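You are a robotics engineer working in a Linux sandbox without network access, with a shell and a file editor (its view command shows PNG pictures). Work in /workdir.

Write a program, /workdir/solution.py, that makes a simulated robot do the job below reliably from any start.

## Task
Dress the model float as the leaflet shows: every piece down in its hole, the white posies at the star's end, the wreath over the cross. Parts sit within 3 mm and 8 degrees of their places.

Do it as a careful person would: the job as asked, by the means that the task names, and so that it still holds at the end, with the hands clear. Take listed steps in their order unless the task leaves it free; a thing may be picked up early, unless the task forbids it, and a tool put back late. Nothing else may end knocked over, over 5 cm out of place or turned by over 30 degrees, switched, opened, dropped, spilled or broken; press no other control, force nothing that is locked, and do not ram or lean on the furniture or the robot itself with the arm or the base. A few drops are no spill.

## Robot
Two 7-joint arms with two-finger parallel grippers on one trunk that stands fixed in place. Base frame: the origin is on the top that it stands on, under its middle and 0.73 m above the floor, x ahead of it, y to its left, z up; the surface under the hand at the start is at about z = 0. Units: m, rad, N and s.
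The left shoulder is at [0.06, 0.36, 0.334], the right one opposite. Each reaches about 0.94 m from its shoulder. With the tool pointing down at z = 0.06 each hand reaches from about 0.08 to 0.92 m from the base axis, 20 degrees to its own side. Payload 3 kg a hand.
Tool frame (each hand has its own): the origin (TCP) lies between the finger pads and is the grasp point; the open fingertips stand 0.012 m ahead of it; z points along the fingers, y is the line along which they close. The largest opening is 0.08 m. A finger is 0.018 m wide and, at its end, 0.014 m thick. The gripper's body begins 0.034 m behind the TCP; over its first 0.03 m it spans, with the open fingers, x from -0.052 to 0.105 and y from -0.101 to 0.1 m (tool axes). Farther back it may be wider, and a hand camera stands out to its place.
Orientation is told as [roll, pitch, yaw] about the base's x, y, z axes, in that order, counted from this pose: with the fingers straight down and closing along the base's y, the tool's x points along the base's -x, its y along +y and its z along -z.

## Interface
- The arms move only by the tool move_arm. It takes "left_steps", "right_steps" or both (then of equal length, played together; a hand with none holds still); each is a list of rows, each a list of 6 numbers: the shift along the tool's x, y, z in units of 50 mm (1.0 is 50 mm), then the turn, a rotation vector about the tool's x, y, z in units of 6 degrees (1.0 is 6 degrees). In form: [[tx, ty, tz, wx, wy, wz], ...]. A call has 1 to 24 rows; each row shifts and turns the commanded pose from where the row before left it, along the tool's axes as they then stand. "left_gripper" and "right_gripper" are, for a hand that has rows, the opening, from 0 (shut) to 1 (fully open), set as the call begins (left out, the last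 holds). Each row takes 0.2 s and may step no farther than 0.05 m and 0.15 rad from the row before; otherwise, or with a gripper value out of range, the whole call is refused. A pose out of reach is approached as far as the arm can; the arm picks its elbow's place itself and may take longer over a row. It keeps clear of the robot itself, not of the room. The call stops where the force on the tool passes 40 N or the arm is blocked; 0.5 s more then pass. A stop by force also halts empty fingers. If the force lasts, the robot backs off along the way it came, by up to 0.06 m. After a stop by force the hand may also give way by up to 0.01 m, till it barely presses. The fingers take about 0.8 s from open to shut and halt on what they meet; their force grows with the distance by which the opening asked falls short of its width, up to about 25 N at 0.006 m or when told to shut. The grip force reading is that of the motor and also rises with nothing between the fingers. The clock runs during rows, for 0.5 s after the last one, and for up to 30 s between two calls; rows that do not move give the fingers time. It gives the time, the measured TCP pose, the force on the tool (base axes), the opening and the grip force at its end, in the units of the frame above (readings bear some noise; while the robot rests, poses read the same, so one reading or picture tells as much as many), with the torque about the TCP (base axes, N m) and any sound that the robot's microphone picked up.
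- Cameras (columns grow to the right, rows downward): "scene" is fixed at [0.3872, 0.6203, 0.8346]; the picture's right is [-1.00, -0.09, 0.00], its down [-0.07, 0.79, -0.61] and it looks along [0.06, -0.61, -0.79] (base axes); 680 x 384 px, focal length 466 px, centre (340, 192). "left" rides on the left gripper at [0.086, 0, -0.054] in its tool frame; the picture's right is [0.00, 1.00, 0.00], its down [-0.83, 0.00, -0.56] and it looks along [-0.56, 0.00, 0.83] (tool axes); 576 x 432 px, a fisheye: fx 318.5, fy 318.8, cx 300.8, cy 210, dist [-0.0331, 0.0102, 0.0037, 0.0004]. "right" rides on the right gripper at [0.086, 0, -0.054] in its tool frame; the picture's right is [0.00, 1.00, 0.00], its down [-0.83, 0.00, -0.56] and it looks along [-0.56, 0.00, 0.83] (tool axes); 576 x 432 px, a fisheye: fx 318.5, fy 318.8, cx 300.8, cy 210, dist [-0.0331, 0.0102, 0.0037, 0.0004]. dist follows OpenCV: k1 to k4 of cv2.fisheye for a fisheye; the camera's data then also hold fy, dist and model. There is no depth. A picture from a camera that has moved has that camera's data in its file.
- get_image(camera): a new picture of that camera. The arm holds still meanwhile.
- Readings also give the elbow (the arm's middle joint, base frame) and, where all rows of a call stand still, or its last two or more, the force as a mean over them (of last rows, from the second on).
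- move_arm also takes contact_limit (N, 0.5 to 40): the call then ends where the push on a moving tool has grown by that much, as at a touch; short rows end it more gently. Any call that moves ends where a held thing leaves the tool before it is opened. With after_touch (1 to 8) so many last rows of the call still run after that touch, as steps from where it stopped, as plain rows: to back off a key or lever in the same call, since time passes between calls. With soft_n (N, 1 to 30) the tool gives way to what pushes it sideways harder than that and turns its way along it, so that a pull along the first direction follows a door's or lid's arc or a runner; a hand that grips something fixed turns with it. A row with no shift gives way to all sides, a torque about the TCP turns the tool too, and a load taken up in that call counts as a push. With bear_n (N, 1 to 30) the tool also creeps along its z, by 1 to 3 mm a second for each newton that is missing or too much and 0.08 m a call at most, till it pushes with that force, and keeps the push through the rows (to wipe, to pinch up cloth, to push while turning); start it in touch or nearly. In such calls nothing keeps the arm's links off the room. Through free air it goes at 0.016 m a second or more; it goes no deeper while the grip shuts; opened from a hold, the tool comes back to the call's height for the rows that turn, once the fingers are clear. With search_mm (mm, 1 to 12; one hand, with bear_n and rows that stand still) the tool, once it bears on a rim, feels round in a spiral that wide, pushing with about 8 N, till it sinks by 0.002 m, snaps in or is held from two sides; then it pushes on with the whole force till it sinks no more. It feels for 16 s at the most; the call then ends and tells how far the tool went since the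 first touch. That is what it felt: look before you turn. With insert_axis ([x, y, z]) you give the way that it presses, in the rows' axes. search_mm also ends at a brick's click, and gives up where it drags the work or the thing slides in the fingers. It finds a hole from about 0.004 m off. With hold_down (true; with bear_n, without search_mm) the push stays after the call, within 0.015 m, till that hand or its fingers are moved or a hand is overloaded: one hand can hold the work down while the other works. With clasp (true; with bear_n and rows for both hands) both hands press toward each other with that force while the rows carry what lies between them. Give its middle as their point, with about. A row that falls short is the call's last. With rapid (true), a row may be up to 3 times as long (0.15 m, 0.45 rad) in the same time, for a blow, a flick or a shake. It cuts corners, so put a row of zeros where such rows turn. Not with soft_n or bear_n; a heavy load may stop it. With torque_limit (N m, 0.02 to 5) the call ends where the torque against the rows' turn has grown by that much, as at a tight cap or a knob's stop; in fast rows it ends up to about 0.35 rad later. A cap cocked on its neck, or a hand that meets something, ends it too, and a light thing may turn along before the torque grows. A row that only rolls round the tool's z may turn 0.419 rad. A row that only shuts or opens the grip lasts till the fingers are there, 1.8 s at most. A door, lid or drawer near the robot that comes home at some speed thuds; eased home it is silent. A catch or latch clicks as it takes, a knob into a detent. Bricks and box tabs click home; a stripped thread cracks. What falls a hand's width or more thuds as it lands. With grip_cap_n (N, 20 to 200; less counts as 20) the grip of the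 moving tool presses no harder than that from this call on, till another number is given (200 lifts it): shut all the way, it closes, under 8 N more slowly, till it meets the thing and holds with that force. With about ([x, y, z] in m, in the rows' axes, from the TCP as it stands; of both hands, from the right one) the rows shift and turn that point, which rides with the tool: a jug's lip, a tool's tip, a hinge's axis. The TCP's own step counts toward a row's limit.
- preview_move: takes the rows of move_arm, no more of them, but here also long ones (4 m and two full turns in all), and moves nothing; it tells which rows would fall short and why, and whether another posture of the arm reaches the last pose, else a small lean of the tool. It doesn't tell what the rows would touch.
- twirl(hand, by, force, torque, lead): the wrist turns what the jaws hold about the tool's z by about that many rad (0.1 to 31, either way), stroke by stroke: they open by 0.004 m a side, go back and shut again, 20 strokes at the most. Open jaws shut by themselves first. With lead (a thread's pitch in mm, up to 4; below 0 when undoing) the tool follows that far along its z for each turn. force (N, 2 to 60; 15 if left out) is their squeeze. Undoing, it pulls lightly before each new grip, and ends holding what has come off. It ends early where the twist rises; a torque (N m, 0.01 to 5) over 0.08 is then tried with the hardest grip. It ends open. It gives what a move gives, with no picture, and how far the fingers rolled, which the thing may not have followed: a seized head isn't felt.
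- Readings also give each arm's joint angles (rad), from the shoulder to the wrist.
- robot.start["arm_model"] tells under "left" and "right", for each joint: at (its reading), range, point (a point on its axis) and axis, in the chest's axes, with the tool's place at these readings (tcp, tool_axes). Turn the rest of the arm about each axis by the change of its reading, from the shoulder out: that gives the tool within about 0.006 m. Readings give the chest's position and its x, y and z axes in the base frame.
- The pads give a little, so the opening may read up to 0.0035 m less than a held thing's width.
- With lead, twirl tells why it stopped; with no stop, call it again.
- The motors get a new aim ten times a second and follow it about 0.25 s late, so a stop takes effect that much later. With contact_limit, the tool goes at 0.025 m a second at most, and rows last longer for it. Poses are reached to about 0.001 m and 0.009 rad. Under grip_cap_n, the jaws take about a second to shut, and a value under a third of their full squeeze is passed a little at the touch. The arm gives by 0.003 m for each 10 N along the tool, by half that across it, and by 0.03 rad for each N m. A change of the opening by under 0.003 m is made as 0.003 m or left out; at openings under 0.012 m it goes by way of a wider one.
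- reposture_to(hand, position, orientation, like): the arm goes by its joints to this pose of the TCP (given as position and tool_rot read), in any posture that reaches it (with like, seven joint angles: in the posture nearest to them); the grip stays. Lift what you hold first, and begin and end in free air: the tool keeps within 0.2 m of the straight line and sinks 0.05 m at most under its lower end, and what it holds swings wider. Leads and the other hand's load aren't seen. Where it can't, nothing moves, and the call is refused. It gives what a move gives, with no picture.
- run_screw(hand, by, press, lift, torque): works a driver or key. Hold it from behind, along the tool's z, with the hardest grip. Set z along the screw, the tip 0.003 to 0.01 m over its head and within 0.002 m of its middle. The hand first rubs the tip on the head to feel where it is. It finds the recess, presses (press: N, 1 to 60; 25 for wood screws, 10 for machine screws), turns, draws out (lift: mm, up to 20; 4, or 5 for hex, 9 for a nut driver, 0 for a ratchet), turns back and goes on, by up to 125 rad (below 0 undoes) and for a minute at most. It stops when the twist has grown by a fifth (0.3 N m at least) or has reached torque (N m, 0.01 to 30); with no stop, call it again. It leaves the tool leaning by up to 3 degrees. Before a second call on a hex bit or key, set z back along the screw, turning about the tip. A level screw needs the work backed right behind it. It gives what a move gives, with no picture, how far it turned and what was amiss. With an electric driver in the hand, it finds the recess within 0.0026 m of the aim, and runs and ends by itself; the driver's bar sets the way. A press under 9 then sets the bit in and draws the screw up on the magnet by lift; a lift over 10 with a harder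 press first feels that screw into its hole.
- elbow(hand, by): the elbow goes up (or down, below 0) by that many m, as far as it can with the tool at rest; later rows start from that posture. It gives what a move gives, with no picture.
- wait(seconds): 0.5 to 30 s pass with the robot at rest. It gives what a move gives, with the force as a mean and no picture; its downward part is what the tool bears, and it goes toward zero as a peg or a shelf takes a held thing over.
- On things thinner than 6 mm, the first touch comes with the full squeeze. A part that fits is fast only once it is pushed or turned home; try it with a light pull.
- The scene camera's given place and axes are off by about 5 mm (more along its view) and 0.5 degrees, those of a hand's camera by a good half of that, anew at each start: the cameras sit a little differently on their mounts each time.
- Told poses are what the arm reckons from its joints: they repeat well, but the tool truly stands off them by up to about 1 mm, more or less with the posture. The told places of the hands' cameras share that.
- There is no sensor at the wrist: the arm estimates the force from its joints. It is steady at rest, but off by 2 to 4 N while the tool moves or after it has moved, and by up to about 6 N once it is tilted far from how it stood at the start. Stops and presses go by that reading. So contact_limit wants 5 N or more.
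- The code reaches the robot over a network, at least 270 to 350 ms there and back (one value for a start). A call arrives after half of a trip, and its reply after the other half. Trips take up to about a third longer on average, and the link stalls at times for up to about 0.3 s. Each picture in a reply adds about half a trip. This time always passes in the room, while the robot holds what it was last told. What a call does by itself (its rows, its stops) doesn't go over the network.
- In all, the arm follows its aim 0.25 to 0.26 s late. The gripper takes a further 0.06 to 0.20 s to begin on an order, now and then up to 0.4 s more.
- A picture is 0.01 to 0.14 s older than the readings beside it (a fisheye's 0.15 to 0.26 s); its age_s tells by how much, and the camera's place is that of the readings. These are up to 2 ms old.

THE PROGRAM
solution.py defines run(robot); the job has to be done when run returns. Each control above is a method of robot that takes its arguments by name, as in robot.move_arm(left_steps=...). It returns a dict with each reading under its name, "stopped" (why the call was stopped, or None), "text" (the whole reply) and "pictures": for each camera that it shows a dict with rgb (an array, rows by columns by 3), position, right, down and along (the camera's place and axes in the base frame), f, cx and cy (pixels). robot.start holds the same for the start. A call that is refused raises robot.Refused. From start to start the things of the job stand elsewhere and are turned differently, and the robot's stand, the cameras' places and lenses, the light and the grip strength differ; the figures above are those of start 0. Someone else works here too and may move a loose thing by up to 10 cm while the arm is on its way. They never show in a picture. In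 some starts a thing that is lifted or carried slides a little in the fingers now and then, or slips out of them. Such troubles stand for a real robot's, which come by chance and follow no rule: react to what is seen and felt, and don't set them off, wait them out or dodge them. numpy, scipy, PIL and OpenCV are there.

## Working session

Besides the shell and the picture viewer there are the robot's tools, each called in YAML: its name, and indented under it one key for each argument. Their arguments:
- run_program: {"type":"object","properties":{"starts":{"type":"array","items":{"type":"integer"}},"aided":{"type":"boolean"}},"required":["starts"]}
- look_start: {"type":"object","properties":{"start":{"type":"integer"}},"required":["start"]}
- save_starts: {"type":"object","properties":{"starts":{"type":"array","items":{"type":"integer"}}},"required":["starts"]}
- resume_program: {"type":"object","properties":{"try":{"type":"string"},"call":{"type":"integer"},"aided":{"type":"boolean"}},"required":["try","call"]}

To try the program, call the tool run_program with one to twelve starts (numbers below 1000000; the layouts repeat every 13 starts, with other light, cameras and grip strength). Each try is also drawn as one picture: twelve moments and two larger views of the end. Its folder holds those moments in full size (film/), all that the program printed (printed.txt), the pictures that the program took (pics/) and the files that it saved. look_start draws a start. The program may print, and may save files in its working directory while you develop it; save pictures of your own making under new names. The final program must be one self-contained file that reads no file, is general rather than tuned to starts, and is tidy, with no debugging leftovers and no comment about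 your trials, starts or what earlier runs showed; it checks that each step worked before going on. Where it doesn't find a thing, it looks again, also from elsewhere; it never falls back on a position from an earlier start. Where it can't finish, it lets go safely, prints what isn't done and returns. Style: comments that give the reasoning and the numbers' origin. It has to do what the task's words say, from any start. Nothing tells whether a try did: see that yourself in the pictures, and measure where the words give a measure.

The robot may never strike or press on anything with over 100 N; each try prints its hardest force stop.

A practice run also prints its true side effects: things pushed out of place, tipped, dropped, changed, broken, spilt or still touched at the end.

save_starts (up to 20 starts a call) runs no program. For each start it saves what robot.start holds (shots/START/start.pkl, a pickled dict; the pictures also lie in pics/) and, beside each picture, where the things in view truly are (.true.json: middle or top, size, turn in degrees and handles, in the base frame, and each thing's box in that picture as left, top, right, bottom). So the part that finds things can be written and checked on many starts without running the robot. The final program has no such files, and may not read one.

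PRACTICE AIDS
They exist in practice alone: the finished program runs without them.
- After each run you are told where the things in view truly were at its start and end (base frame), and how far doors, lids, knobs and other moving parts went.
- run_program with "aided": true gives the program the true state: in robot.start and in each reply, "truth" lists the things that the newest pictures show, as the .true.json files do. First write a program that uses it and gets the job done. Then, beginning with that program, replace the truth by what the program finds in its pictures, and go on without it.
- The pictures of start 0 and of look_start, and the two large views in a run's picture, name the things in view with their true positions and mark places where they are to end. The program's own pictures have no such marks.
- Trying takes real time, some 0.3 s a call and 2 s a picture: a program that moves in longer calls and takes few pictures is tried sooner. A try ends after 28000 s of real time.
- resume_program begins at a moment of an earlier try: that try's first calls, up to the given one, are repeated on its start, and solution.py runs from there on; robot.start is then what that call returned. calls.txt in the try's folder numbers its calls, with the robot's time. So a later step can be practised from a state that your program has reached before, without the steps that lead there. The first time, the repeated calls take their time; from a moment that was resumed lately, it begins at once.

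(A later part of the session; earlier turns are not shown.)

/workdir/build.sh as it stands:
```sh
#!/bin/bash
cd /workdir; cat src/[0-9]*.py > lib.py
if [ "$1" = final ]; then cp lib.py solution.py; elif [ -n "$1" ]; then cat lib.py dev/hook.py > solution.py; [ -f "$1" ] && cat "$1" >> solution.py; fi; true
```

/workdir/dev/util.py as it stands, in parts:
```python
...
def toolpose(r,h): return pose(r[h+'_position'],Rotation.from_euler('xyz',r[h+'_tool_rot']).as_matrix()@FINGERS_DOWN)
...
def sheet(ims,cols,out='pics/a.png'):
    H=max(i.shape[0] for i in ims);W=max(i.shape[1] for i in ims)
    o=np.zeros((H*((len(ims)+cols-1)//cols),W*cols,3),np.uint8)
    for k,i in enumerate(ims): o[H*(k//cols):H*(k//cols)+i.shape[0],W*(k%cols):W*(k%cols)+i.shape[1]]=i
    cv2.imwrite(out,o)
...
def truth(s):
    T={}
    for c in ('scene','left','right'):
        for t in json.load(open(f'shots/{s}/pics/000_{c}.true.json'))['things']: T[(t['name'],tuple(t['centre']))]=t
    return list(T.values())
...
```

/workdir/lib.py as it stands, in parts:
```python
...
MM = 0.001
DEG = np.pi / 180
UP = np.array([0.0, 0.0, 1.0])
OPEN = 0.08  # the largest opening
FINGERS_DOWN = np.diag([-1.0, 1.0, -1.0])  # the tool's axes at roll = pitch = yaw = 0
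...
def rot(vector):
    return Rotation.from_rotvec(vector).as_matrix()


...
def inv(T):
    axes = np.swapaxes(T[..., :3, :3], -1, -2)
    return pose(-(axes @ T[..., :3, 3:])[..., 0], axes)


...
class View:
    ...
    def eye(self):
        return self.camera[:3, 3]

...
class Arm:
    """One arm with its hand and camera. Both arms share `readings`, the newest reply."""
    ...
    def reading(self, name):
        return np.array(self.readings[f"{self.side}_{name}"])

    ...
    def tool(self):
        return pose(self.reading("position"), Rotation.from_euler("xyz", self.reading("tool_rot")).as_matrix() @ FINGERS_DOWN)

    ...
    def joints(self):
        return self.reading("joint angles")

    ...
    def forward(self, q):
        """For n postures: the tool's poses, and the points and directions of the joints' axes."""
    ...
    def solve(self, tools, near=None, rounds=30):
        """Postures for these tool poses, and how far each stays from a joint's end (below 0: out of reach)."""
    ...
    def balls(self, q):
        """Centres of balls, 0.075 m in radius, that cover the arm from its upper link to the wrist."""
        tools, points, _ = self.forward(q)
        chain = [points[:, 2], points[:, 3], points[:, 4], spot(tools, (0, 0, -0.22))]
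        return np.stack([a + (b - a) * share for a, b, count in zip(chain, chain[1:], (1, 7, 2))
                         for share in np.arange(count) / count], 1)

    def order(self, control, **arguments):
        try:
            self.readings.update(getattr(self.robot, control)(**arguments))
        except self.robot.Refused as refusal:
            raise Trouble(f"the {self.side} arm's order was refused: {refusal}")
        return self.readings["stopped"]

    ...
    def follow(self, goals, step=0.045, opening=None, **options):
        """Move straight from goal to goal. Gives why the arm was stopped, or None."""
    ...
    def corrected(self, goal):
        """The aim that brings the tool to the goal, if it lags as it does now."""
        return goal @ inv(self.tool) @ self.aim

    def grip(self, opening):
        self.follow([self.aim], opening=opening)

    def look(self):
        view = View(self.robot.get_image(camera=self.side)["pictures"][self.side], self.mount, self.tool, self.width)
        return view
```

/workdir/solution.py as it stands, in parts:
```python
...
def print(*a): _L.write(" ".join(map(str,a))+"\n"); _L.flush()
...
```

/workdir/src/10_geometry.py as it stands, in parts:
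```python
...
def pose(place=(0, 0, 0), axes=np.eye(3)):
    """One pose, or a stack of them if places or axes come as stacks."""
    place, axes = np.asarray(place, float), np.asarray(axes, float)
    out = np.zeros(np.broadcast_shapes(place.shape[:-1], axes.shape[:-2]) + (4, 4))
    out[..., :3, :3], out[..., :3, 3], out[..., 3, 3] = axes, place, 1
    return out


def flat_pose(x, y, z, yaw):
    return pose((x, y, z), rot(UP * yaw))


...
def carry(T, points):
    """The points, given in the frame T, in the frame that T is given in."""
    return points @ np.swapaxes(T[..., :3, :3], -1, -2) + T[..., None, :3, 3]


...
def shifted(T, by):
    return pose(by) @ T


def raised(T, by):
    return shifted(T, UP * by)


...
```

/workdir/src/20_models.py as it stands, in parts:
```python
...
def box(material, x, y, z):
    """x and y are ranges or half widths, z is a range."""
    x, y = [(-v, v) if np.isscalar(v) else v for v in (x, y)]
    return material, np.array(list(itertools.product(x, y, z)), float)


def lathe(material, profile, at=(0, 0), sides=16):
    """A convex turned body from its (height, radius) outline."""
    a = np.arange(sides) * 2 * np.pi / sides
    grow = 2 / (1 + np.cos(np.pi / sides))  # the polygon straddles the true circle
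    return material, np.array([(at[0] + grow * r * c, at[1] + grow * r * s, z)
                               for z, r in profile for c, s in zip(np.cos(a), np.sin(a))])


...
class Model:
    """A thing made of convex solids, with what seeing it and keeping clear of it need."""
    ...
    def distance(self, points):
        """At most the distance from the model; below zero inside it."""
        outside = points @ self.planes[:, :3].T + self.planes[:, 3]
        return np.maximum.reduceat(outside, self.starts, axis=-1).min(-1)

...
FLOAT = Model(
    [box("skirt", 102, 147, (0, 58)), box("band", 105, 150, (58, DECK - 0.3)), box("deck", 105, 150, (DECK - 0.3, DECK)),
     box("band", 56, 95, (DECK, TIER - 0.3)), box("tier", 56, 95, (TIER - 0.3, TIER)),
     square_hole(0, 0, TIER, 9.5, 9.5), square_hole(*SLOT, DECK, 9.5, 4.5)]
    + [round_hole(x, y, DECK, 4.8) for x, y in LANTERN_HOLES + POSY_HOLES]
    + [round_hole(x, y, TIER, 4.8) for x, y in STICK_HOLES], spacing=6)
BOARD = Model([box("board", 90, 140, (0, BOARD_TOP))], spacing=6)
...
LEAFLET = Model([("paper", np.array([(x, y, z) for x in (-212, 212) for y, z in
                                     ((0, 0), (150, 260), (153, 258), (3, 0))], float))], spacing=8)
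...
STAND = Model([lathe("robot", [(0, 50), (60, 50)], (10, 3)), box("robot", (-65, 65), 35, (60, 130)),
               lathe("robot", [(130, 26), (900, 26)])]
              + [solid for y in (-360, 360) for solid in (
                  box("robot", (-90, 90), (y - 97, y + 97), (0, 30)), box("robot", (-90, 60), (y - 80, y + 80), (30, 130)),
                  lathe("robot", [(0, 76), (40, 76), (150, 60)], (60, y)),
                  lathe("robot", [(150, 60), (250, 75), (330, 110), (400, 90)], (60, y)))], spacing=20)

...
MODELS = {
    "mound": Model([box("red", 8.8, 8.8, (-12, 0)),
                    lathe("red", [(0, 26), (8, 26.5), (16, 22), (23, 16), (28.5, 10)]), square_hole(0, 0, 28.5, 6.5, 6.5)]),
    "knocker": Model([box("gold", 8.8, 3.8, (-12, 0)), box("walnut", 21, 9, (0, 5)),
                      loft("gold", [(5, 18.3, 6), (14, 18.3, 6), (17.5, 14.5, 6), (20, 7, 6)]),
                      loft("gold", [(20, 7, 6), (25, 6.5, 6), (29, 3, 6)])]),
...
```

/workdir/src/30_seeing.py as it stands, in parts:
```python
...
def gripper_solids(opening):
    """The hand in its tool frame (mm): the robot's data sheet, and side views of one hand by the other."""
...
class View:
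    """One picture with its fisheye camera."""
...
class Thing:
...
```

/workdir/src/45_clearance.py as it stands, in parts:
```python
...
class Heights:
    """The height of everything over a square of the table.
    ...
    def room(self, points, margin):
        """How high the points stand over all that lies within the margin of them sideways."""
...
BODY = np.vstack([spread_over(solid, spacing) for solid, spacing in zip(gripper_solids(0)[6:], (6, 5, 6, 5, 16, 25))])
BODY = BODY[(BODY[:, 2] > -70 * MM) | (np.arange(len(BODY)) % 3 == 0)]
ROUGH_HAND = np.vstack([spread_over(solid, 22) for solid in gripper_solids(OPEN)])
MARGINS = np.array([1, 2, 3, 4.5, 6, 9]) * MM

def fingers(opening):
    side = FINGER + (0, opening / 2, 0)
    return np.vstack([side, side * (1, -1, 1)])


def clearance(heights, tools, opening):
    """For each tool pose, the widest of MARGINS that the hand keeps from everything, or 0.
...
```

View /workdir/pics/a.png

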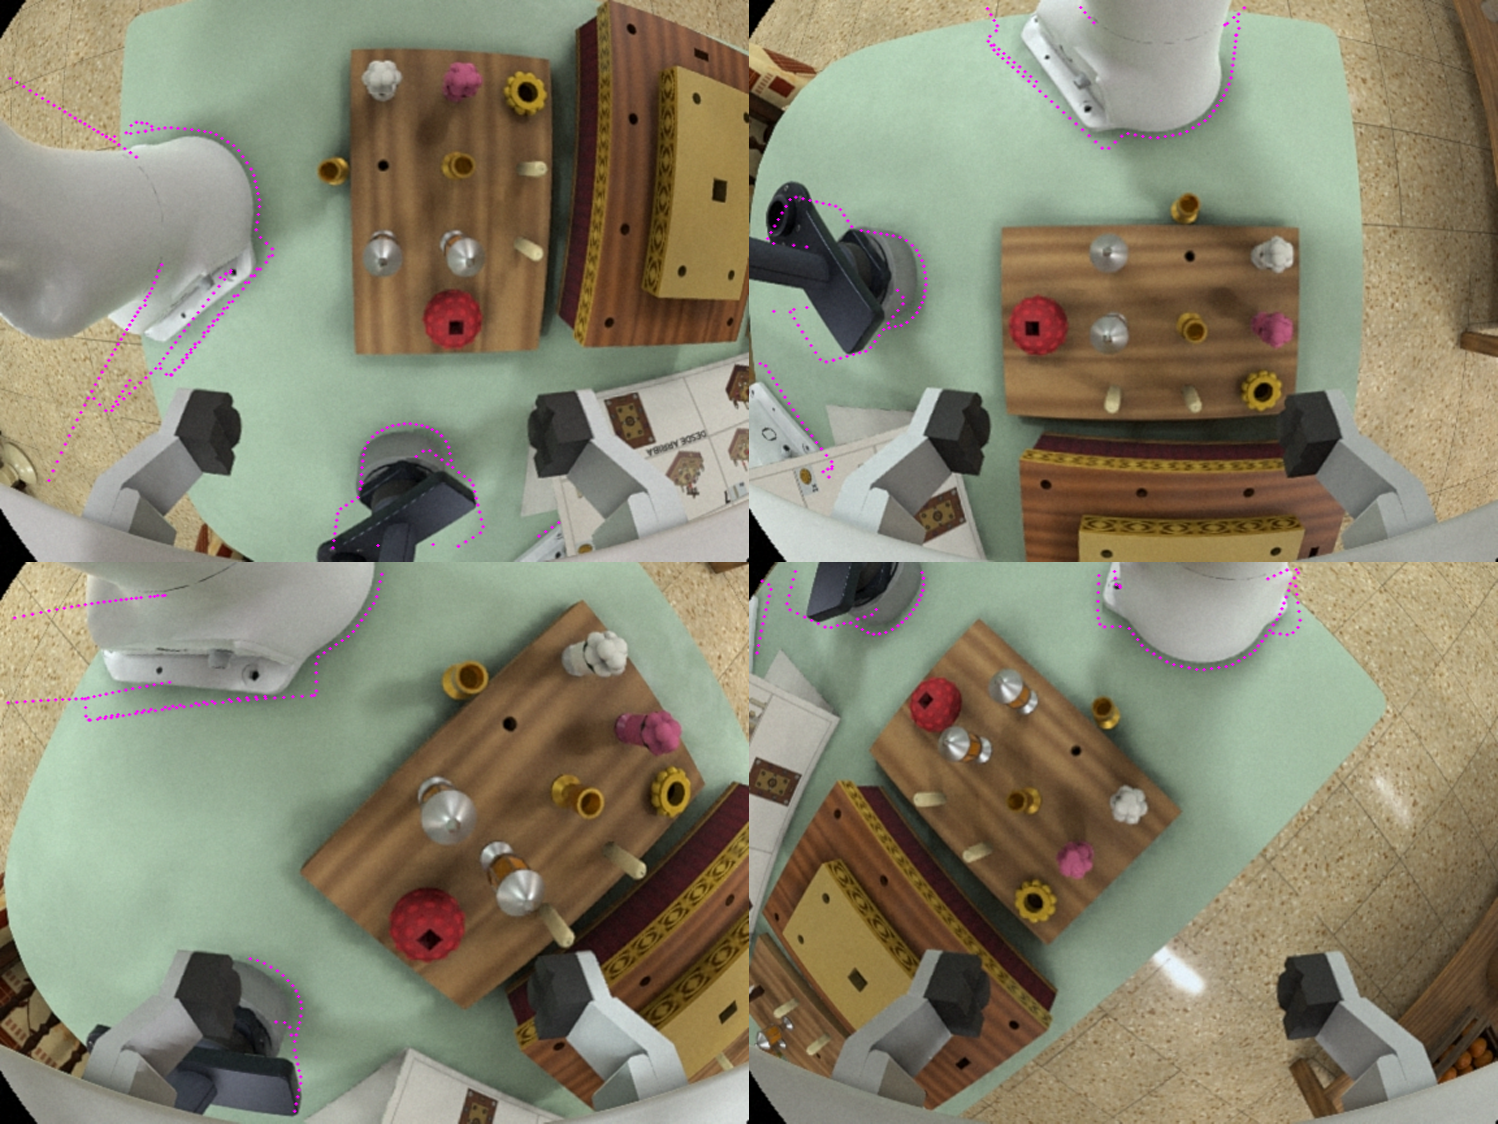

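```bash
cd /workdir && python3 - <<'E'
p='src/20_models.py'; s=open(p).read()
s=s.replace('''                  box("robot", (-90, 90), (y - 97, y + 97), (0, 30)), box("robot", (-90, 60), (y - 80, y + 80), (30, 130)),
                  lathe("robot", [(0, 76), (40, 76), (150, 60)], (60, y)),
                  lathe("robot", [(150, 60), (250, 75), (330, 110), (400, 90)], (60, y)))], spacing=20)''','''                  box("robot", (-90, 80), (y - 92, y + 92), (0, 25)), box("robot", (-90, 60), (y - 72, y + 72), (25, 130)),
                  lathe("robot", [(0, 74), (40, 74), (400, 70)], (60, y)))], spacing=20)''')
open(p,'w').write(s)
E
cat > src/60_plans.py <<'E'

# ---------------------------------------------------------------- paths

def arm_is_clear(arm, q, heights):
    """For n postures: whether the arm's links keep off the things on the table and the trunk's post."""
    return heights.room(arm.balls(q), 0.07).min(1) > 0.06


def gap_between(arm, q, other_q):
    """For n postures of both arms: the least distance between them, roughly."""
    tools, others = arm.forward(q)[0], arm.other.forward(other_q)[0]
    mine, theirs = arm.balls(q), arm.other.balls(other_q)
    gaps = [np.linalg.norm(mine[:, :, None] - theirs[:, None], axis=-1).min((1, 2)) - 0.15,
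            OPEN_HAND.distance(carry(inv(others), mine)).min(1) - 0.075,
            OPEN_HAND.distance(carry(inv(tools), theirs)).min(1) - 0.075,
            OPEN_HAND.distance(carry(inv(others) @ tools, ROUGH_HAND[::3])).min(1)]
    return np.min(gaps, axis=0)


def bulk(arm):
    """Points on the hand and on what it holds, in the tool frame."""
    return ROUGH_HAND if arm.load is None else np.vstack([ROUGH_HAND, carry(arm.load.T, arm.load.model.cloud[::5])])


def find_path(arm, goal, heights):
    """Tool poses that lead to the goal: straight up, across at the lowest safe height, straight down.

    The way across is that of the joints turning evenly, so the arm can follow it.
    """
    start, points = arm.aim, bulk(arm)
    levels = min(start[2, 3], goal[2, 3]) + np.array([0, 0.03, 0.06, 0.1, 0.14, 0.18, 0.23, 0.28, 0.34])
    ups, downs = (shifted(T, np.outer(np.maximum(levels - T[2, 3], 0), UP)) for T in (start, goal))
    q_ups, spare_up = arm.solve(ups, near=arm.joints, rounds=6)
    q_downs, spare_down = arm.solve(downs, near=arm.solve(goal[None])[0], rounds=12)
    for bend in (0, 1):
        for k in np.flatnonzero((spare_up > 0) & (spare_down > 0)):
            # If the even way is barred, try one that swings out through the arm's home.
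            middle = (q_ups[k] + q_downs[k]) / 2
            middle[:6] += bend * (arm.solve(home(arm)[None])[0][0] - middle)[:6]
            count = int(np.abs(q_ups[k] - middle).max() / 0.1) + 2
            q = np.vstack([np.linspace(q_ups[k], middle, count), np.linspace(middle, q_downs[k], count)[1:]])
            tools = arm.forward(q)[0]
            if (heights.room(carry(tools, points), 0.025).min() > 0.015 and arm_is_clear(arm, q, heights).all()
                    and gap_between(arm, q, arm.other.joints[None]).min() > 0.02):
                return [ups[k], *tools[1:-1], downs[k], goal]
    return None


def home(arm):
    """Where an arm waits: high on its own side, out of the other's way."""
    return pose((0.42, 0.46 * arm.sign, 0.36), FINGERS_DOWN)


# ---------------------------------------------------------------- grips

class Site:
    """A place for the pads: the TCP's height on the piece's axis, the width there, and the way the fingers close.

    `across` is "x" or "y" of the piece, "round" for any way round the axis, or "z" for end to end.
    """

    def __init__(self, role, height, width, across):
        self.role, self.height, self.width, self.across = role, height * MM, width * MM, across


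# A piece can be pushed home by its "head". From its "foot" the other hand can take its head.
# Held by any other site, it can at least be laid down where there is more room.
SITES = {
    "mound": [Site("head", 14, 53, "round")],
    "knocker": [Site("head", 20, 12, "y"), Site("foot", -2, 42, "x"), Site("other", 8.5, 41, "z")],
    "candlestick": [Site("head", 31, 18, "round"), Site("foot", 1.5, 23.5, "round"), Site("other", 14, 52, "z")],
    "white posy": [Site("head", 45, 29, "round"), Site("foot", 17, 22.5, "round"), Site("other", 24, 72, "z")],
    "lantern": [Site("head", 50, 26.5, "round"), Site("foot", 23, 24, "round"), Site("foot", 1.5, 23.5, "round")],
    "taper": [Site("head", 34, 12, "round"), Site("foot", 0, 12, "round")],
    "cross": [Site("head", 106, 13, "x"), Site("head", 100, 12, "y"), Site("foot", 15, 12, "x")],
    "wreath": [Site("head", 14, 40, "round")],
}
SITES["pink posy"] = SITES["white posy"]
FINGER_GAP = 3.5 * MM  # on each side of a piece; its place is known to a millimetre or so


def grips_at(kind, site, turn_step, pitches):
    """Tool poses in the piece's frame. At pitch 0 the fingers point along the axis, from the head to the pin."""
    if site.across == "z":
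        frames = [rot(UP * a) @ rot((s * np.pi / 2, 0, 0)) for a in np.arange(0, 360, turn_step) * DEG for s in (-1, 1)]
        pitches = [0]
    else:
        turns = {"round": np.arange(0, 360, turn_step), "y": (0, 180), "x": (90, 270)}[site.across]
        frames = [rot(UP * a * DEG) @ FINGERS_DOWN for a in turns]
    pitched = pose((0, 0, site.height), np.array(frames)[None] @ rot(np.outer(pitches, (0, DEG, 0)))[:, None])
    # The piece must not touch the palm, nor the fingers while they stand open.
    hand = Model(gripper_solids(min(site.width + 2 * FINGER_GAP, OPEN)), spacing=50)
    fits = hand.distance(carry(inv(pitched[:, 0]), MODELS[kind].cloud)).min(1) > 1.5 * MM
    return pitched[fits].reshape(-1, 4, 4)


def ahead(T, by):
    """The pose moved along the fingers."""
    return T @ pose((0, 0, by))


def plan_handover(giver, heights):
    """Poses for both hands at which the other one can take the held piece by its head."""
    taker, load, random = giver.other, giver.load, np.random.default_rng(1)
    site = SITES[load.kind][0]
    grips = load.T @ grips_at(load.kind, site, 15, [0, -12, 12])
    hand = Model(gripper_solids(giver.width + 2 * FINGER_GAP), spacing=50)
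    points = np.vstack([fingers(site.width + 2 * FINGER_GAP)[::4], BODY[::4]])
    gaps = np.min([hand.distance(carry(ahead(grips, -back), points)).min(1) for back in (0, 0.03, 0.06)], axis=0)
    grips = grips[gaps >= min(gaps.max(), 6 * MM) - 0.1 * MM]
    if gaps.max() < 3 * MM:
        return None
    # Draw places between the arms, with the piece's head leaning to the taker.
    n = 500
    lean = rot(UP * (taker.sign * np.pi / 2 + random.uniform(-1.6, 1.6, (n, 1)))) @ rot(np.outer(random.uniform(0, 1, n), (0, 1, 0)))
    pieces = pose(random.uniform((0.36, -0.1, 0.2), (0.56, 0.1, 0.36), (n, 3)), lean @ rot(UP * random.uniform(-np.pi, np.pi, (n, 1))))
    gives = pieces @ inv(load.T)
    gives = gives[(gives[:, 2, 2] < 0) & (gives[:, 1, 2] * taker.sign > 0.2)]
    gives = np.repeat(gives, 4, axis=0)
    takes = gives @ grips[random.integers(len(grips), size=len(gives))]
    low = np.minimum(heights.room(carry(gives, bulk(giver)), 0.025).min(1), heights.room(carry(takes, ROUGH_HAND), 0.025).min(1))
    gives, takes = gives[low > 0.03], takes[low > 0.03]
    (q_give, spare_give), (q_take, spare_take) = giver.solve(gives), taker.solve(takes)
    spare = np.min([spare_give, spare_take, giver.solve(ahead(gives, -0.08), q_give, 6)[1],
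                    taker.solve(ahead(takes, -0.1), q_take, 6)[1]], axis=0)
    links = np.linalg.norm(giver.balls(q_give)[:, :, None] - taker.balls(q_take)[:, None], axis=-1).min((1, 2))
    good = (spare > 0.15) & (links > 0.22) & arm_is_clear(giver, q_give, heights) & arm_is_clear(taker, q_take, heights)
    strain = ((q_give - giver.REST) ** 2 + (q_take - taker.REST) ** 2) @ (giver.PULL + 0.03)
    merit = np.minimum(spare, 0.5) - 0.2 * strain - takes[:, 2, 3]
    return [(gives[k], takes[k]) for k in np.argsort(-merit) if good[k]][:6]
E
python3 - <<'E'
p='/workdir/src/45_clearance.py'; s=open(p).read()
s=s.replace("MARGINS =","OPEN_HAND = Model(gripper_solids(OPEN), spacing=50)\nMARGINS =",1); open(p,'w').write(s)
E
cat > dev/hook.py <<'E'

# ---- dev hook
import pickle as _pk, time as _tm
np.set_printoptions(precision=2,suppress=True,linewidth=220)
_log=open('log.txt','w',buffering=1)
def log(*a): print(*a,file=_log)
_order=Arm.order; _look=Arm.look; _N=[0,0]
def _o(self,control,**k):
    t=_tm.time(); _N[0]+=1; st=_order(self,control,**k); r=self.readings
    rows=k.get(self.side+'_steps',[]); opt={a.replace(self.side+'_',''):(round(b,3) if isinstance(b,float) else b) for a,b in k.items() if not a.endswith('_steps') and a not in('like','position','orientation','hand')}
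    log(f"  [{_N[0]}] t{r['t']:.0f} {self.side[0]} {control[:4]} n{len(rows)}",opt or '',(self.tool[:3,3]*1e3).round(1),'q',self.joints.round(1),'F',self.reading('force'),'w%.1f'%(self.width*1e3),st or '')
    return st
def _l(self,*a,**k):
    _N[0]+=1; _N[1]+=1; r=self.robot.get_image
    class P:
        def get_image(s,**kw):
            x=r(**kw); p=dict(x['pictures'][self.side]); p['reading']={a:b for a,b in self.readings.items() if a not in('pictures','truth','arm_model','text')}; p['truth']=x.get('truth'); p['mount']=self.mount.copy(); p['side']=self.side
            p['load']=None if self.load is None else (self.load.kind,self.load.T)
            q=dict(p); q['rgb']=cv2.imencode('.png',np.asarray(p['rgb']))[1]; _pk.dump(q,open('v%03d.pkl'%_N[1],'wb')); return x
    keep=self.robot; self.robot=P()
    try: v=_look(self,*a,**k)
    finally: self.robot=keep
    v.name='v%03d'%_N[1]; log(f'  [{_N[0]}] look',self.side,v.name); return v
Arm.order=_o; Arm.look=_l
E
cat > dev/r1.py <<'E'
KIND={'gilt candlestick':'candlestick','little lantern':'lantern','brass knocker':'knocker','white posy':'white posy','pink posy':'pink posy','little taper':'taper','wooden cross':'cross','yellow wreath':'wreath'}
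def run(robot):
    rd=dict(robot.start); L,R=Arm(robot,'left',rd),Arm(robot,'right',rd); L.other,R.other=R,L
    TT={}
    def see(t):
        for x in t or []: TT[(x['name'],tuple(np.round(x['centre'],2)))]=x
    see(rd['truth'])
    for a in (L,R): a.follow([home(a)])
    see(robot.get_image(camera='scene')['truth']); see(robot.get_image(camera='right')['truth'])
    things=[Thing('stand',STAND,np.eye(4)),Thing('leaflet',LEAFLET,flat_pose(.3,-.185,0,135*DEG)),Thing('b',BOARD,flat_pose(.601,-.184,0,135*DEG)),Thing('b',BOARD,flat_pose(.24,.175,0,135*DEG))]
    for t in TT.values():
        if t['name']=='model float': things.append(Thing('float',FLOAT,flat_pose(*t['centre'][:2],0,t['yaw']*DEG))); continue
        m=MODELS[KIND[t['name']]]; A=rot(UP*t['yaw']*DEG)@rot((t['tilt']*DEG,0,0)); things.append(Thing(KIND[t['name']],m,pose(t['centre']-A@m.centre,A)))
    lying=[t for t in things if t.T[2,2]<.2 and t.T[0,3]>.5]; log([(t.kind,t.centre) for t in lying])
    def go(a,T,H,**k):
        t=_tm.process_time(); p=find_path(a,T,H); log('path',p and len(p),'%.2fs'%(_tm.process_time()-t),'planned q',a.solve(T[None])[0].round(1)); st=a.follow(p,**k); log('   st',st,(a.tool[:3,3]-T[:3,3])*1e3); assert not st
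    done=set()
    for piece in lying:
        if piece.kind in done: continue
        others=[t for t in things if t is not piece]; t0=_tm.process_time()
        H=Heights(things,(.4,0),.8,.005); Hl=Heights(others,piece.centre,.24,.001)
        site=SITES[piece.kind][1]; op=site.width+2*FINGER_GAP
        G=grips_at(piece.kind,site,7.5,[-120,-105,-90,-75,-60,60,75,90,105,120]); T=piece.T@G; k=T[:,2,2]<-.75; G,T=G[k],T[k]
        T=shifted(T,np.outer(np.maximum(0,.0015-carry(T,fingers(op))[...,2].min(1)),UP))
        c=clearance(Hl,T,op); sp=R.solve(T)[1]; cam=(T[:,:3,0]@piece.T[:3,2])
        m=np.minimum(c,.004)*500-T[:,2,2]*8-cam*.3-9*(sp<.2)-9*(c==0); k=m.argmax(); log(piece.kind,'clear',c[k],sp[k],T[k][:3,2],cam[k],'%.2fs'%(_tm.process_time()-t0))
        if c[k]==0: continue
        done.add(piece.kind); T=T[k]
        go(R,raised(ahead(T,-.025),.09),H,opening=op); R.look()
        log(R.follow([R.corrected(ahead(T,-.025)),R.corrected(T)],contact_limit=6)); R.grip(0); R.look(); R.load=Thing(piece.kind,piece.model,inv(R.tool)@piece.T)
        things.remove(piece); H=Heights(things,(.4,0),.8,.005)
        R.follow([raised(R.aim,.04)],step=.01); R.look(); t0=_tm.process_time()
        plans=plan_handover(R,H); log('handover',len(plans),'%.2fs'%(_tm.process_time()-t0)); g,t=plans[0]; log(g,'\n',t)
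        go(R,g,H); R.look(); s2=SITES[piece.kind][0]
        t=R.tool@inv(g)@t
        go(L,ahead(t,-.09),H,opening=s2.width+2*FINGER_GAP+.004); L.look(); R.look()
        log(robot.preview_move(left_steps=[r for r,_ in L.rows([t],.01)])['text'][:400])
        log(L.follow([L.corrected(t)],contact_limit=6)); L.look(); R.look(); L.grip(0); L.look(); L.load=Thing(piece.kind,piece.model,inv(L.tool)@R.tool@R.load.T)
        R.grip(op+.004); R.load=None; log(R.follow([ahead(R.aim,-.08)],step=.02)); L.look(); R.look()
        go(R,home(R),H)
        F=[x for x in things if x.kind=='float'][0].T
        hole={'candlestick':(34,72,108),'lantern':(83,127,80),'knocker':(0,-127,80),'white posy':(83,-46,80),'pink posy':(83,46,80)}[piece.kind]
        c=F@pose(np.array(hole)*MM,rot(UP*np.arange(0,360,180 if piece.kind=='knocker' else 30)[:,None]*DEG))@inv(L.load.T); sp=L.solve(c)[1]; c=c[sp.argmax()]
        go(L,raised(c,.05),H); L.follow([L.corrected(raised(c,.02))]); L.look()
        log(L.follow([L.corrected(raised(c,-.002))],step=.004,contact_limit=6),(L.tool[:3,3]-c[:3,3])*1e3)
        if L.tool[2,3]-c[2,3]>.004: L.order('move_arm',left_steps=[[0]*6]*3,bear_n=8,search_mm=4); log(rd['text'][-300:],(L.tool[:3,3]-c[:3,3])*1e3); L.aim=L.tool
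        L.look(); L.grip(s2.width+.008); L.load=None; L.follow([raised(L.aim,.07)],step=.02); L.look()
        things.append(Thing(piece.kind,piece.model,F@pose(np.array(hole)*MM))); H=Heights(things,(.4,0),.8,.005)
        go(L,home(L),H)
E
./build.sh dev/r1.py; python3 -c "
from dev.util import *
for s in range(13): print(s,[(t['name'].split()[-1] if 'posy' not in t['name'] else t['name'],t['centre'][:2],t['tilt']) for t in truth(s) if t['tilt']>20 and t['centre'][0]>.45])"
```

```text
0 [('pink posy', [0.661, -0.347], 85)]
1 [('white posy', [0.685, -0.256], 85), ('pink posy', [0.649, -0.331], 85), ('candlestick', [0.572, -0.386], 95)]
2 [('white posy', [0.684, -0.294], 85), ('pink posy', [0.657, -0.346], 85), ('knocker', [0.69, -0.004], 97)]
3 [('white posy', [0.64, -0.332], 85), ('pink posy', [0.744, -0.237], 85), ('knocker', [0.752, -0.068], 97)]
4 [('white posy', [0.663, -0.297], 85), ('pink posy', [0.601, -0.369], 85), ('lantern', [0.456, -0.161], 30)]
5 [('white posy', [0.658, -0.312], 85), ('pink posy', [0.787, -0.203], 85), ('knocker', [0.548, -0.065], 97)]
6 [('pink posy', [0.704, -0.24], 85), ('knocker', [0.575, -0.025], 97)]
7 [('white posy', [0.732, -0.217], 85)]
8 [('white posy', [0.75, -0.22], 85), ('pink posy', [0.654, -0.295], 103), ('knocker', [0.556, -0.053], 97)]
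9 [('candlestick', [0.73, -0.252], 93)]
10 [('white posy', [0.793, -0.169], 85), ('pink posy', [0.677, -0.269], 85), ('knocker', [0.754, -0.06], 97), ('lantern', [0.462, -0.164], 24)]
11 [('knocker', [0.709, -0.036], 97)]
12 [('white posy', [0.66, -0.297], 85), ('pink posy', [0.651, -0.383], 85), ('knocker', [0.743, -0.083], 97)]
```

run_program:
  starts: [9,3]
  aided: true

```text
start 9: the program ran to its end; ended at 79 s after 40 calls; force stops 0; side effects: none; picture: runs/009_start9/film.png
truly, at the start (base frame, m): model float middle [0.417, -0.004, 0.054], turned -28.0 degrees; white posy middle [0.717, -0.156, 0.044], turned 135.0 degrees; pink posy middle [0.673, -0.112, 0.044], turned 135.0 degrees; brass knocker middle [0.629, -0.068, 0.029], turned 135.0 degrees; gilt candlestick middle [0.654, -0.305, 0.026], turned -41.0 degrees; gilt candlestick middle [0.73, -0.252, 0.011], turned 48.0 degrees; little taper middle [0.581, -0.116, 0.037], turned 135.0 degrees; little lantern middle [0.621, -0.252, 0.054], turned 135.0 degrees; little lantern middle [0.577, -0.208, 0.054], turned 135.0 degrees; little taper middle [0.533, -0.164, 0.037], turned 135.0 degrees; wooden cross middle [0.529, -0.256, 0.076], turned 135.0 degrees; yellow wreath middle [0.356, 0.205, 0.027], turned 135.0 degrees; pink posy middle [0.313, 0.249, 0.044], turned 135.0 degrees; white posy middle [0.269, 0.293, 0.044], turned 135.0 degrees; little taper middle [0.308, 0.157, 0.037], turned 135.0 degrees; gilt candlestick middle [0.264, 0.201, 0.034], turned 135.0 degrees
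truly, at the end (base frame, m): model float middle [0.417, -0.004, 0.054], turned -28.0 degrees; white posy middle [0.717, -0.156, 0.044], turned 135.0 degrees; pink posy middle [0.673, -0.112, 0.044], turned 135.0 degrees; brass knocker middle [0.629, -0.068, 0.029], turned 135.0 degrees; gilt candlestick middle [0.654, -0.305, 0.026], turned -41.0 degrees; gilt candlestick middle [0.481, 0.044, 0.122], turned -162.0 degrees; little taper middle [0.581, -0.116, 0.037], turned 135.0 degrees; little lantern middle [0.621, -0.252, 0.054], turned 135.0 degrees; little lantern middle [0.577, -0.208, 0.054], turned 135.0 degrees; little taper middle [0.533, -0.164, 0.037], turned 135.0 degrees; wooden cross middle [0.529, -0.256, 0.076], turned 135.0 degrees; yellow wreath middle [0.356, 0.205, 0.027], turned 135.0 degrees; pink posy middle [0.313, 0.249, 0.044], turned 135.0 degrees; white posy middle [0.269, 0.293, 0.044], turned 135.0 degrees; little taper middle [0.308, 0.157, 0.037], turned 135.0 degrees; gilt candlestick middle [0.264, 0.201, 0.034], turned 135.0 degrees

start 3: the program crashed; ended at 154 s after 77 calls; force stops 0; side effects: may knocker is still touched; picture: runs/009_start3/film.png
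truly, at the start (base frame, m): model float middle [0.451, 0.031, 0.054], turned -60.0 degrees; white posy middle [0.64, -0.332, 0.013], turned 169.0 degrees; pink posy middle [0.744, -0.237, 0.013], turned 153.0 degrees; brass knocker middle [0.752, -0.068, 0.009], turned -51.0 degrees; gilt candlestick middle [0.703, -0.275, 0.026], turned -49.0 degrees; gilt candlestick middle [0.625, -0.16, 0.034], turned 135.0 degrees; little taper middle [0.581, -0.116, 0.037], turned 135.0 degrees; little lantern middle [0.621, -0.252, 0.054], turned 135.0 degrees; little lantern middle [0.577, -0.208, 0.054], turned 135.0 degrees; little taper middle [0.533, -0.164, 0.037], turned 135.0 degrees; wooden cross middle [0.529, -0.256, 0.076], turned 135.0 degrees; yellow wreath middle [0.356, 0.205, 0.027], turned 135.0 degrees; pink posy middle [0.313, 0.249, 0.044], turned 135.0 degrees; white posy middle [0.269, 0.293, 0.044], turned 135.0 degrees; little taper middle [0.308, 0.157, 0.037], turned 135.0 degrees; gilt candlestick middle [0.264, 0.201, 0.034], turned 135.0 degrees
truly, at the end (base frame, m): model float middle [0.451, 0.031, 0.054], turned -60.0 degrees; white posy middle [0.452, -0.064, 0.104], turned -105.0 degrees; pink posy middle [0.532, -0.018, 0.104], turned -75.0 degrees; brass knocker middle [0.752, -0.068, 0.048], turned -51.0 degrees; gilt candlestick middle [0.703, -0.275, 0.026], turned -49.0 degrees; gilt candlestick middle [0.625, -0.16, 0.034], turned 135.0 degrees; little taper middle [0.581, -0.116, 0.037], turned 135.0 degrees; little lantern middle [0.621, -0.252, 0.054], turned 135.0 degrees; little lantern middle [0.577, -0.208, 0.054], turned 135.0 degrees; little taper middle [0.533, -0.164, 0.037], turned 135.0 degrees; wooden cross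 middle [0.529, -0.256, 0.076], turned 135.0 degrees; yellow wreath middle [0.356, 0.205, 0.027], turned 135.0 degrees; pink posy middle [0.313, 0.249, 0.044], turned 135.0 degrees; white posy middle [0.269, 0.293, 0.044], turned 135.0 degrees; little taper middle [0.308, 0.157, 0.037], turned 135.0 degrees; gilt candlestick middle [0.264, 0.201, 0.034], turned 135.0 degrees
Traceback (most recent call last):
  File "solution.py", line 868, in run
    plans=plan_handover(R,H); log('handover',len(plans),'%.2fs'%(_tm.process_time()-t0)); g,t=plans[0]; log(g,'\n',t)
                                             ~~~^^^^^^^
TypeError: object of type 'NoneType' has no len()
```

```bash
cd /workdir && cut -c1-200 runs/009_start9/log.txt; tail -12 runs/009_start3/log.txt | cut -c1-200; cat >> dev/util.py <<'E'
def rv(run,n):
    p=load(f'runs/{run}/v%03d.pkl'%n); p['rgb']=cv2.imdecode(p['rgb'],1); h=p['side']
    v=View(p,p['mount'],toolpose(p['reading'],h),p['reading'][h+'_width']); v.p=p; v.name='v%03d'%n; v.side=h; return v
def label(im,t): im=np.ascontiguousarray(im); cv2.putText(im,t,(4,16),0,.55,(0,255,255),2); return im
def show(run,ns,cols=4,S=.75): sheet([label(cv2.resize(rv(run,n).rgb[:,:,::-1],None,fx=S,fy=S),str(n)) for n in ns],cols)
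E
python3 -c "
from dev.util import *
show('009_start9',range(1,13))"
```

```text
  [1] t2 l move n6  [419.5 460.2 359.8] q [-0.1 -0.6 -0.2  2.6 -0.1  1.2 -0.2] F [ 0.2 -0.3 -1.5] w80.1 
  [2] t4 r move n7  [ 419.1 -460.4  360. ] q [-0.1 -0.6 -0.1  2.6 -0.1  1.2 -0.2] F [0.2 0.5 0.3] w80.1 
[('candlestick', array([ 0.73, -0.25,  0.01]))]
candlestick clear 0.009000000000000001 0.8406836970251497 [-0.13 -0.06 -0.99] -1.0 0.32s
path 16 0.05s planned q [[ 0.2  0.7 -0.   1.6 -0.   1.   0.9]]
  [3] t10 r move n16 {'gripper': 0.381} [ 723.4 -241.7  132.4] q [ 0.2  0.7  0.   1.6 -0.1  1.   1. ] F [ 0.1 -0.8 -0.7] w30.8 
   st None [-0.46  0.38 -0.02]
  [4] look right v001
  [5] t16 r move n3 {'contact_limit': 6} [ 721.1 -244.    17.4] q [ 0.2  0.9  0.   1.5 -0.1  0.9  1. ] F [-0.5  0.3 -0.1] w30.8 
None
  [6] t17 r move n1 {'gripper': 0.0} [ 720.9 -243.8   17.3] q [ 0.2  0.9  0.   1.5 -0.1  0.9  1. ] F [-0.5  0.1  0. ] w22.9 
  [7] look right v002
  [8] t20 r move n5  [ 720.6 -243.8   57.9] q [ 0.2  0.8  0.   1.6 -0.1  0.9  1. ] F [ 0.7  0.4 -0.2] w22.9 
  [9] look right v003
handover 6 0.58s
[[ 0.37 -0.3  -0.88  0.46]
 [-0.19 -0.95  0.24 -0.03]
 [-0.91  0.08 -0.41  0.22]
 [ 0.    0.    0.    1.  ]] 
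 [[ 0.94  0.3   0.18  0.44]
 [ 0.34 -0.9  -0.27 -0.02]
 [ 0.08  0.32 -0.95  0.25]
 [ 0.    0.    0.    1.  ]]
path 36 0.08s planned q [[ 0.2  0.6  0.3  1.7  0.5  1.8 -2.4]]
  [10] t26 r move n24  [551.1 -97.1 157.1] q [-0.2  0.7  0.7  1.7  0.1  1.5 -1. ] F [ 0.2  0.1 -2.8] w22.9 
  [11] t30 r move n13  [458.1 -30.9 223.3] q [-0.4  0.9  1.1  1.7  0.1  1.6 -2.1] F [-0.1  0.7 -3. ] w22.9 
   st None [-0.38  0.23  0.93]
  [12] look right v004
path 22 0.08s planned q [[ 0.7 -0.2  0.1  2.4  0.2  0.6 -2.2]]
  [13] t36 l move n24 {'gripper': 0.362} [489.8 205.1 346.9] q [ 0.5 -0.4 -0.1  2.5 -0.   0.8 -1.3] F [-1.2 -0.6 -0.2] w28.6 
  [14] t40 l move n12 {'gripper': 0.362} [426.2  -0.4 333. ] q [ 0.8 -0.2 -0.1  2.4  0.1  0.6 -2.1] F [ 1.1 -1.8 -0.5] w28.6 
   st None [ 0.29 -0.38 -0.01]
  [15] look left v005
  [16] look right v006
every row is in reach
  [17] t45 l move n2 {'contact_limit': 6} [442.5 -24.6 247.3] q [ 0.8 -0.  -0.1  2.4  0.2  0.4 -2.2] F [0.  0.7 0.4] w28.6 
None
  [18] look left v007
  [19] look right v008
  [20] t48 l move n1 {'gripper': 0.0} [442.4 -24.4 247.3] q [ 0.8 -0.  -0.1  2.4  0.2  0.4 -2.2] F [-0.1  0.8  0.6] w18.9 
  [21] look left v009
  [22] t49 r move n1 {'gripper': 0.431} [458.2 -30.9 223.2] q [-0.4  0.9  1.1  1.7  0.1  1.6 -2.1] F [-0.3  0.7 -2.8] w34.8 
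  [23] t51 r move n5  [528.5 -50.4 255.6] q [-0.3  1.   1.   1.4  0.1  1.9 -2. ] F [-0.9  1.6 -3.2] w34.8 
None
  [24] look left v010
  [25] look right v011
path 20 0.07s planned q [[-0.2 -0.6 -0.   2.5 -0.   1.2 -0.2]]
  [26] t58 r move n24  [ 509.1 -321.2  289.5] q [-0.6  0.   0.7  2.1  0.   1.4 -0.9] F [ 0.   1.4 -1. ] w34.8 
  [27] t61 r move n14  [ 420.3 -460.4  359.8] q [-0.7 -0.6  0.4  2.5  0.3  1.2 -0.5] F [ 1.6  0.5 -0.2] w34.8 
   st None [ 0.3 -0.4 -0.2]
path 8 0.07s planned q [[ 0.5  0.2  0.1  2.2  0.1  1.  -2.6]]
  [28] t64 l move n8  [481.3  43.9 188.2] q [ 0.7  0.2 -0.1  2.2  0.2  1.  -2.6] F [ 0.7  0.6 -1.2] w18.9 
   st None [ 0.3   0.19 -0.26]
  [29] t65 l move n1  [481.3  43.1 158.7] q [ 0.7  0.3 -0.1  2.2  0.2  0.9 -2.6] F [ 0.3  0.3 -0.5] w18.9 
  [30] look left v012
  [31] t68 l move n6 {'contact_limit': 6} [481.6  43.1 137.9] q [ 0.7  0.3 -0.1  2.2  0.2  0.8 -2.6] F [ 1.1 -0.3 -0.3] w18.7 stopped in row 6 (left hand): the force on the tool changed by as much as 
stopped in row 6 (left hand): the force on the tool changed by as much as was asked; the commanded pose now lies on the row's line, as far along as the tool got [ 0.6  -0.61 -0.56]
  [32] look left v013
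  [33] t69 l move n1 {'gripper': 0.325} [481.3  44.1 137.8] q [ 0.7  0.3 -0.1  2.2  0.2  0.8 -2.6] F [ 0.8  0.  -2.5] w25.7 
  [34] t71 l move n4  [480.8  43.8 208.2] q [ 0.7  0.2 -0.1  2.1  0.2  1.  -2.6] F [ 1.2  0.3 -0.2] w25.7 
  [35] look left v014
path 26 0.08s planned q [[-0.2 -0.6 -0.   2.5 -0.   1.2 -0.3]]
  [36] t77 l move n24  [432.6 448.  358.5] q [ 0.1 -0.5 -0.3  2.5 -0.1  1.2 -0.2] F [ 1.5 -0.6 -1. ] w25.7 
  [37] t78 l move n2  [422.7 460.  361.5] q [ 0.  -0.6 -0.2  2.5 -0.1  1.2 -0.1] F [-0.2  1.1 -1.8] w25.7 
   st None [2.7 0.  1.5]
knocker clear 0.009000000000000001 0.21983159404353403 [ 0.09  0.08 -0.99] -1.0000000000000002 0.35s
path 32 0.06s planned q [[ 0.3  0.8  0.1  1.4 -0.   0.8 -3.4]]
  [66] t140 r move n24 {'gripper': 0.613} [ 737.7 -194.4  241.7] q [-0.3  0.6  0.6  1.6 -0.2  0.9 -2.6] F [-0.1 -3.1  0.5] w48.6 
  [67] t143 r move n8 {'gripper': 0.613} [757.4 -63.1 129.4] q [-0.   0.9  0.6  1.4 -0.6  0.9 -3.2] F [-0.7 -2.4 -1.3] w48.6 
   st None [-0.33  0.26  0.08]
  [68] look right v029
  [69] t149 r move n4 {'contact_limit': 6} [760.4 -61.6  14.6] q [ 0.   1.1  0.5  1.3 -0.6  0.8 -3.1] F [-0.4 -3.3 -0.3] w48.6 
None
  [70] t151 r move n1 {'gripper': 0.0} [760.3 -61.8  14.5] q [ 0.   1.1  0.5  1.3 -0.6  0.8 -3.1] F [-0.3 -3.3  0.3] w37.7 
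  [71] look right v030
  [72] t153 r move n4  [760.4 -61.6  54.1] q [ 0.   1.1  0.5  1.3 -0.6  0.8 -3.2] F [-0.6 -3.4 -0.3] w37.7 
  [73] look right v031
```

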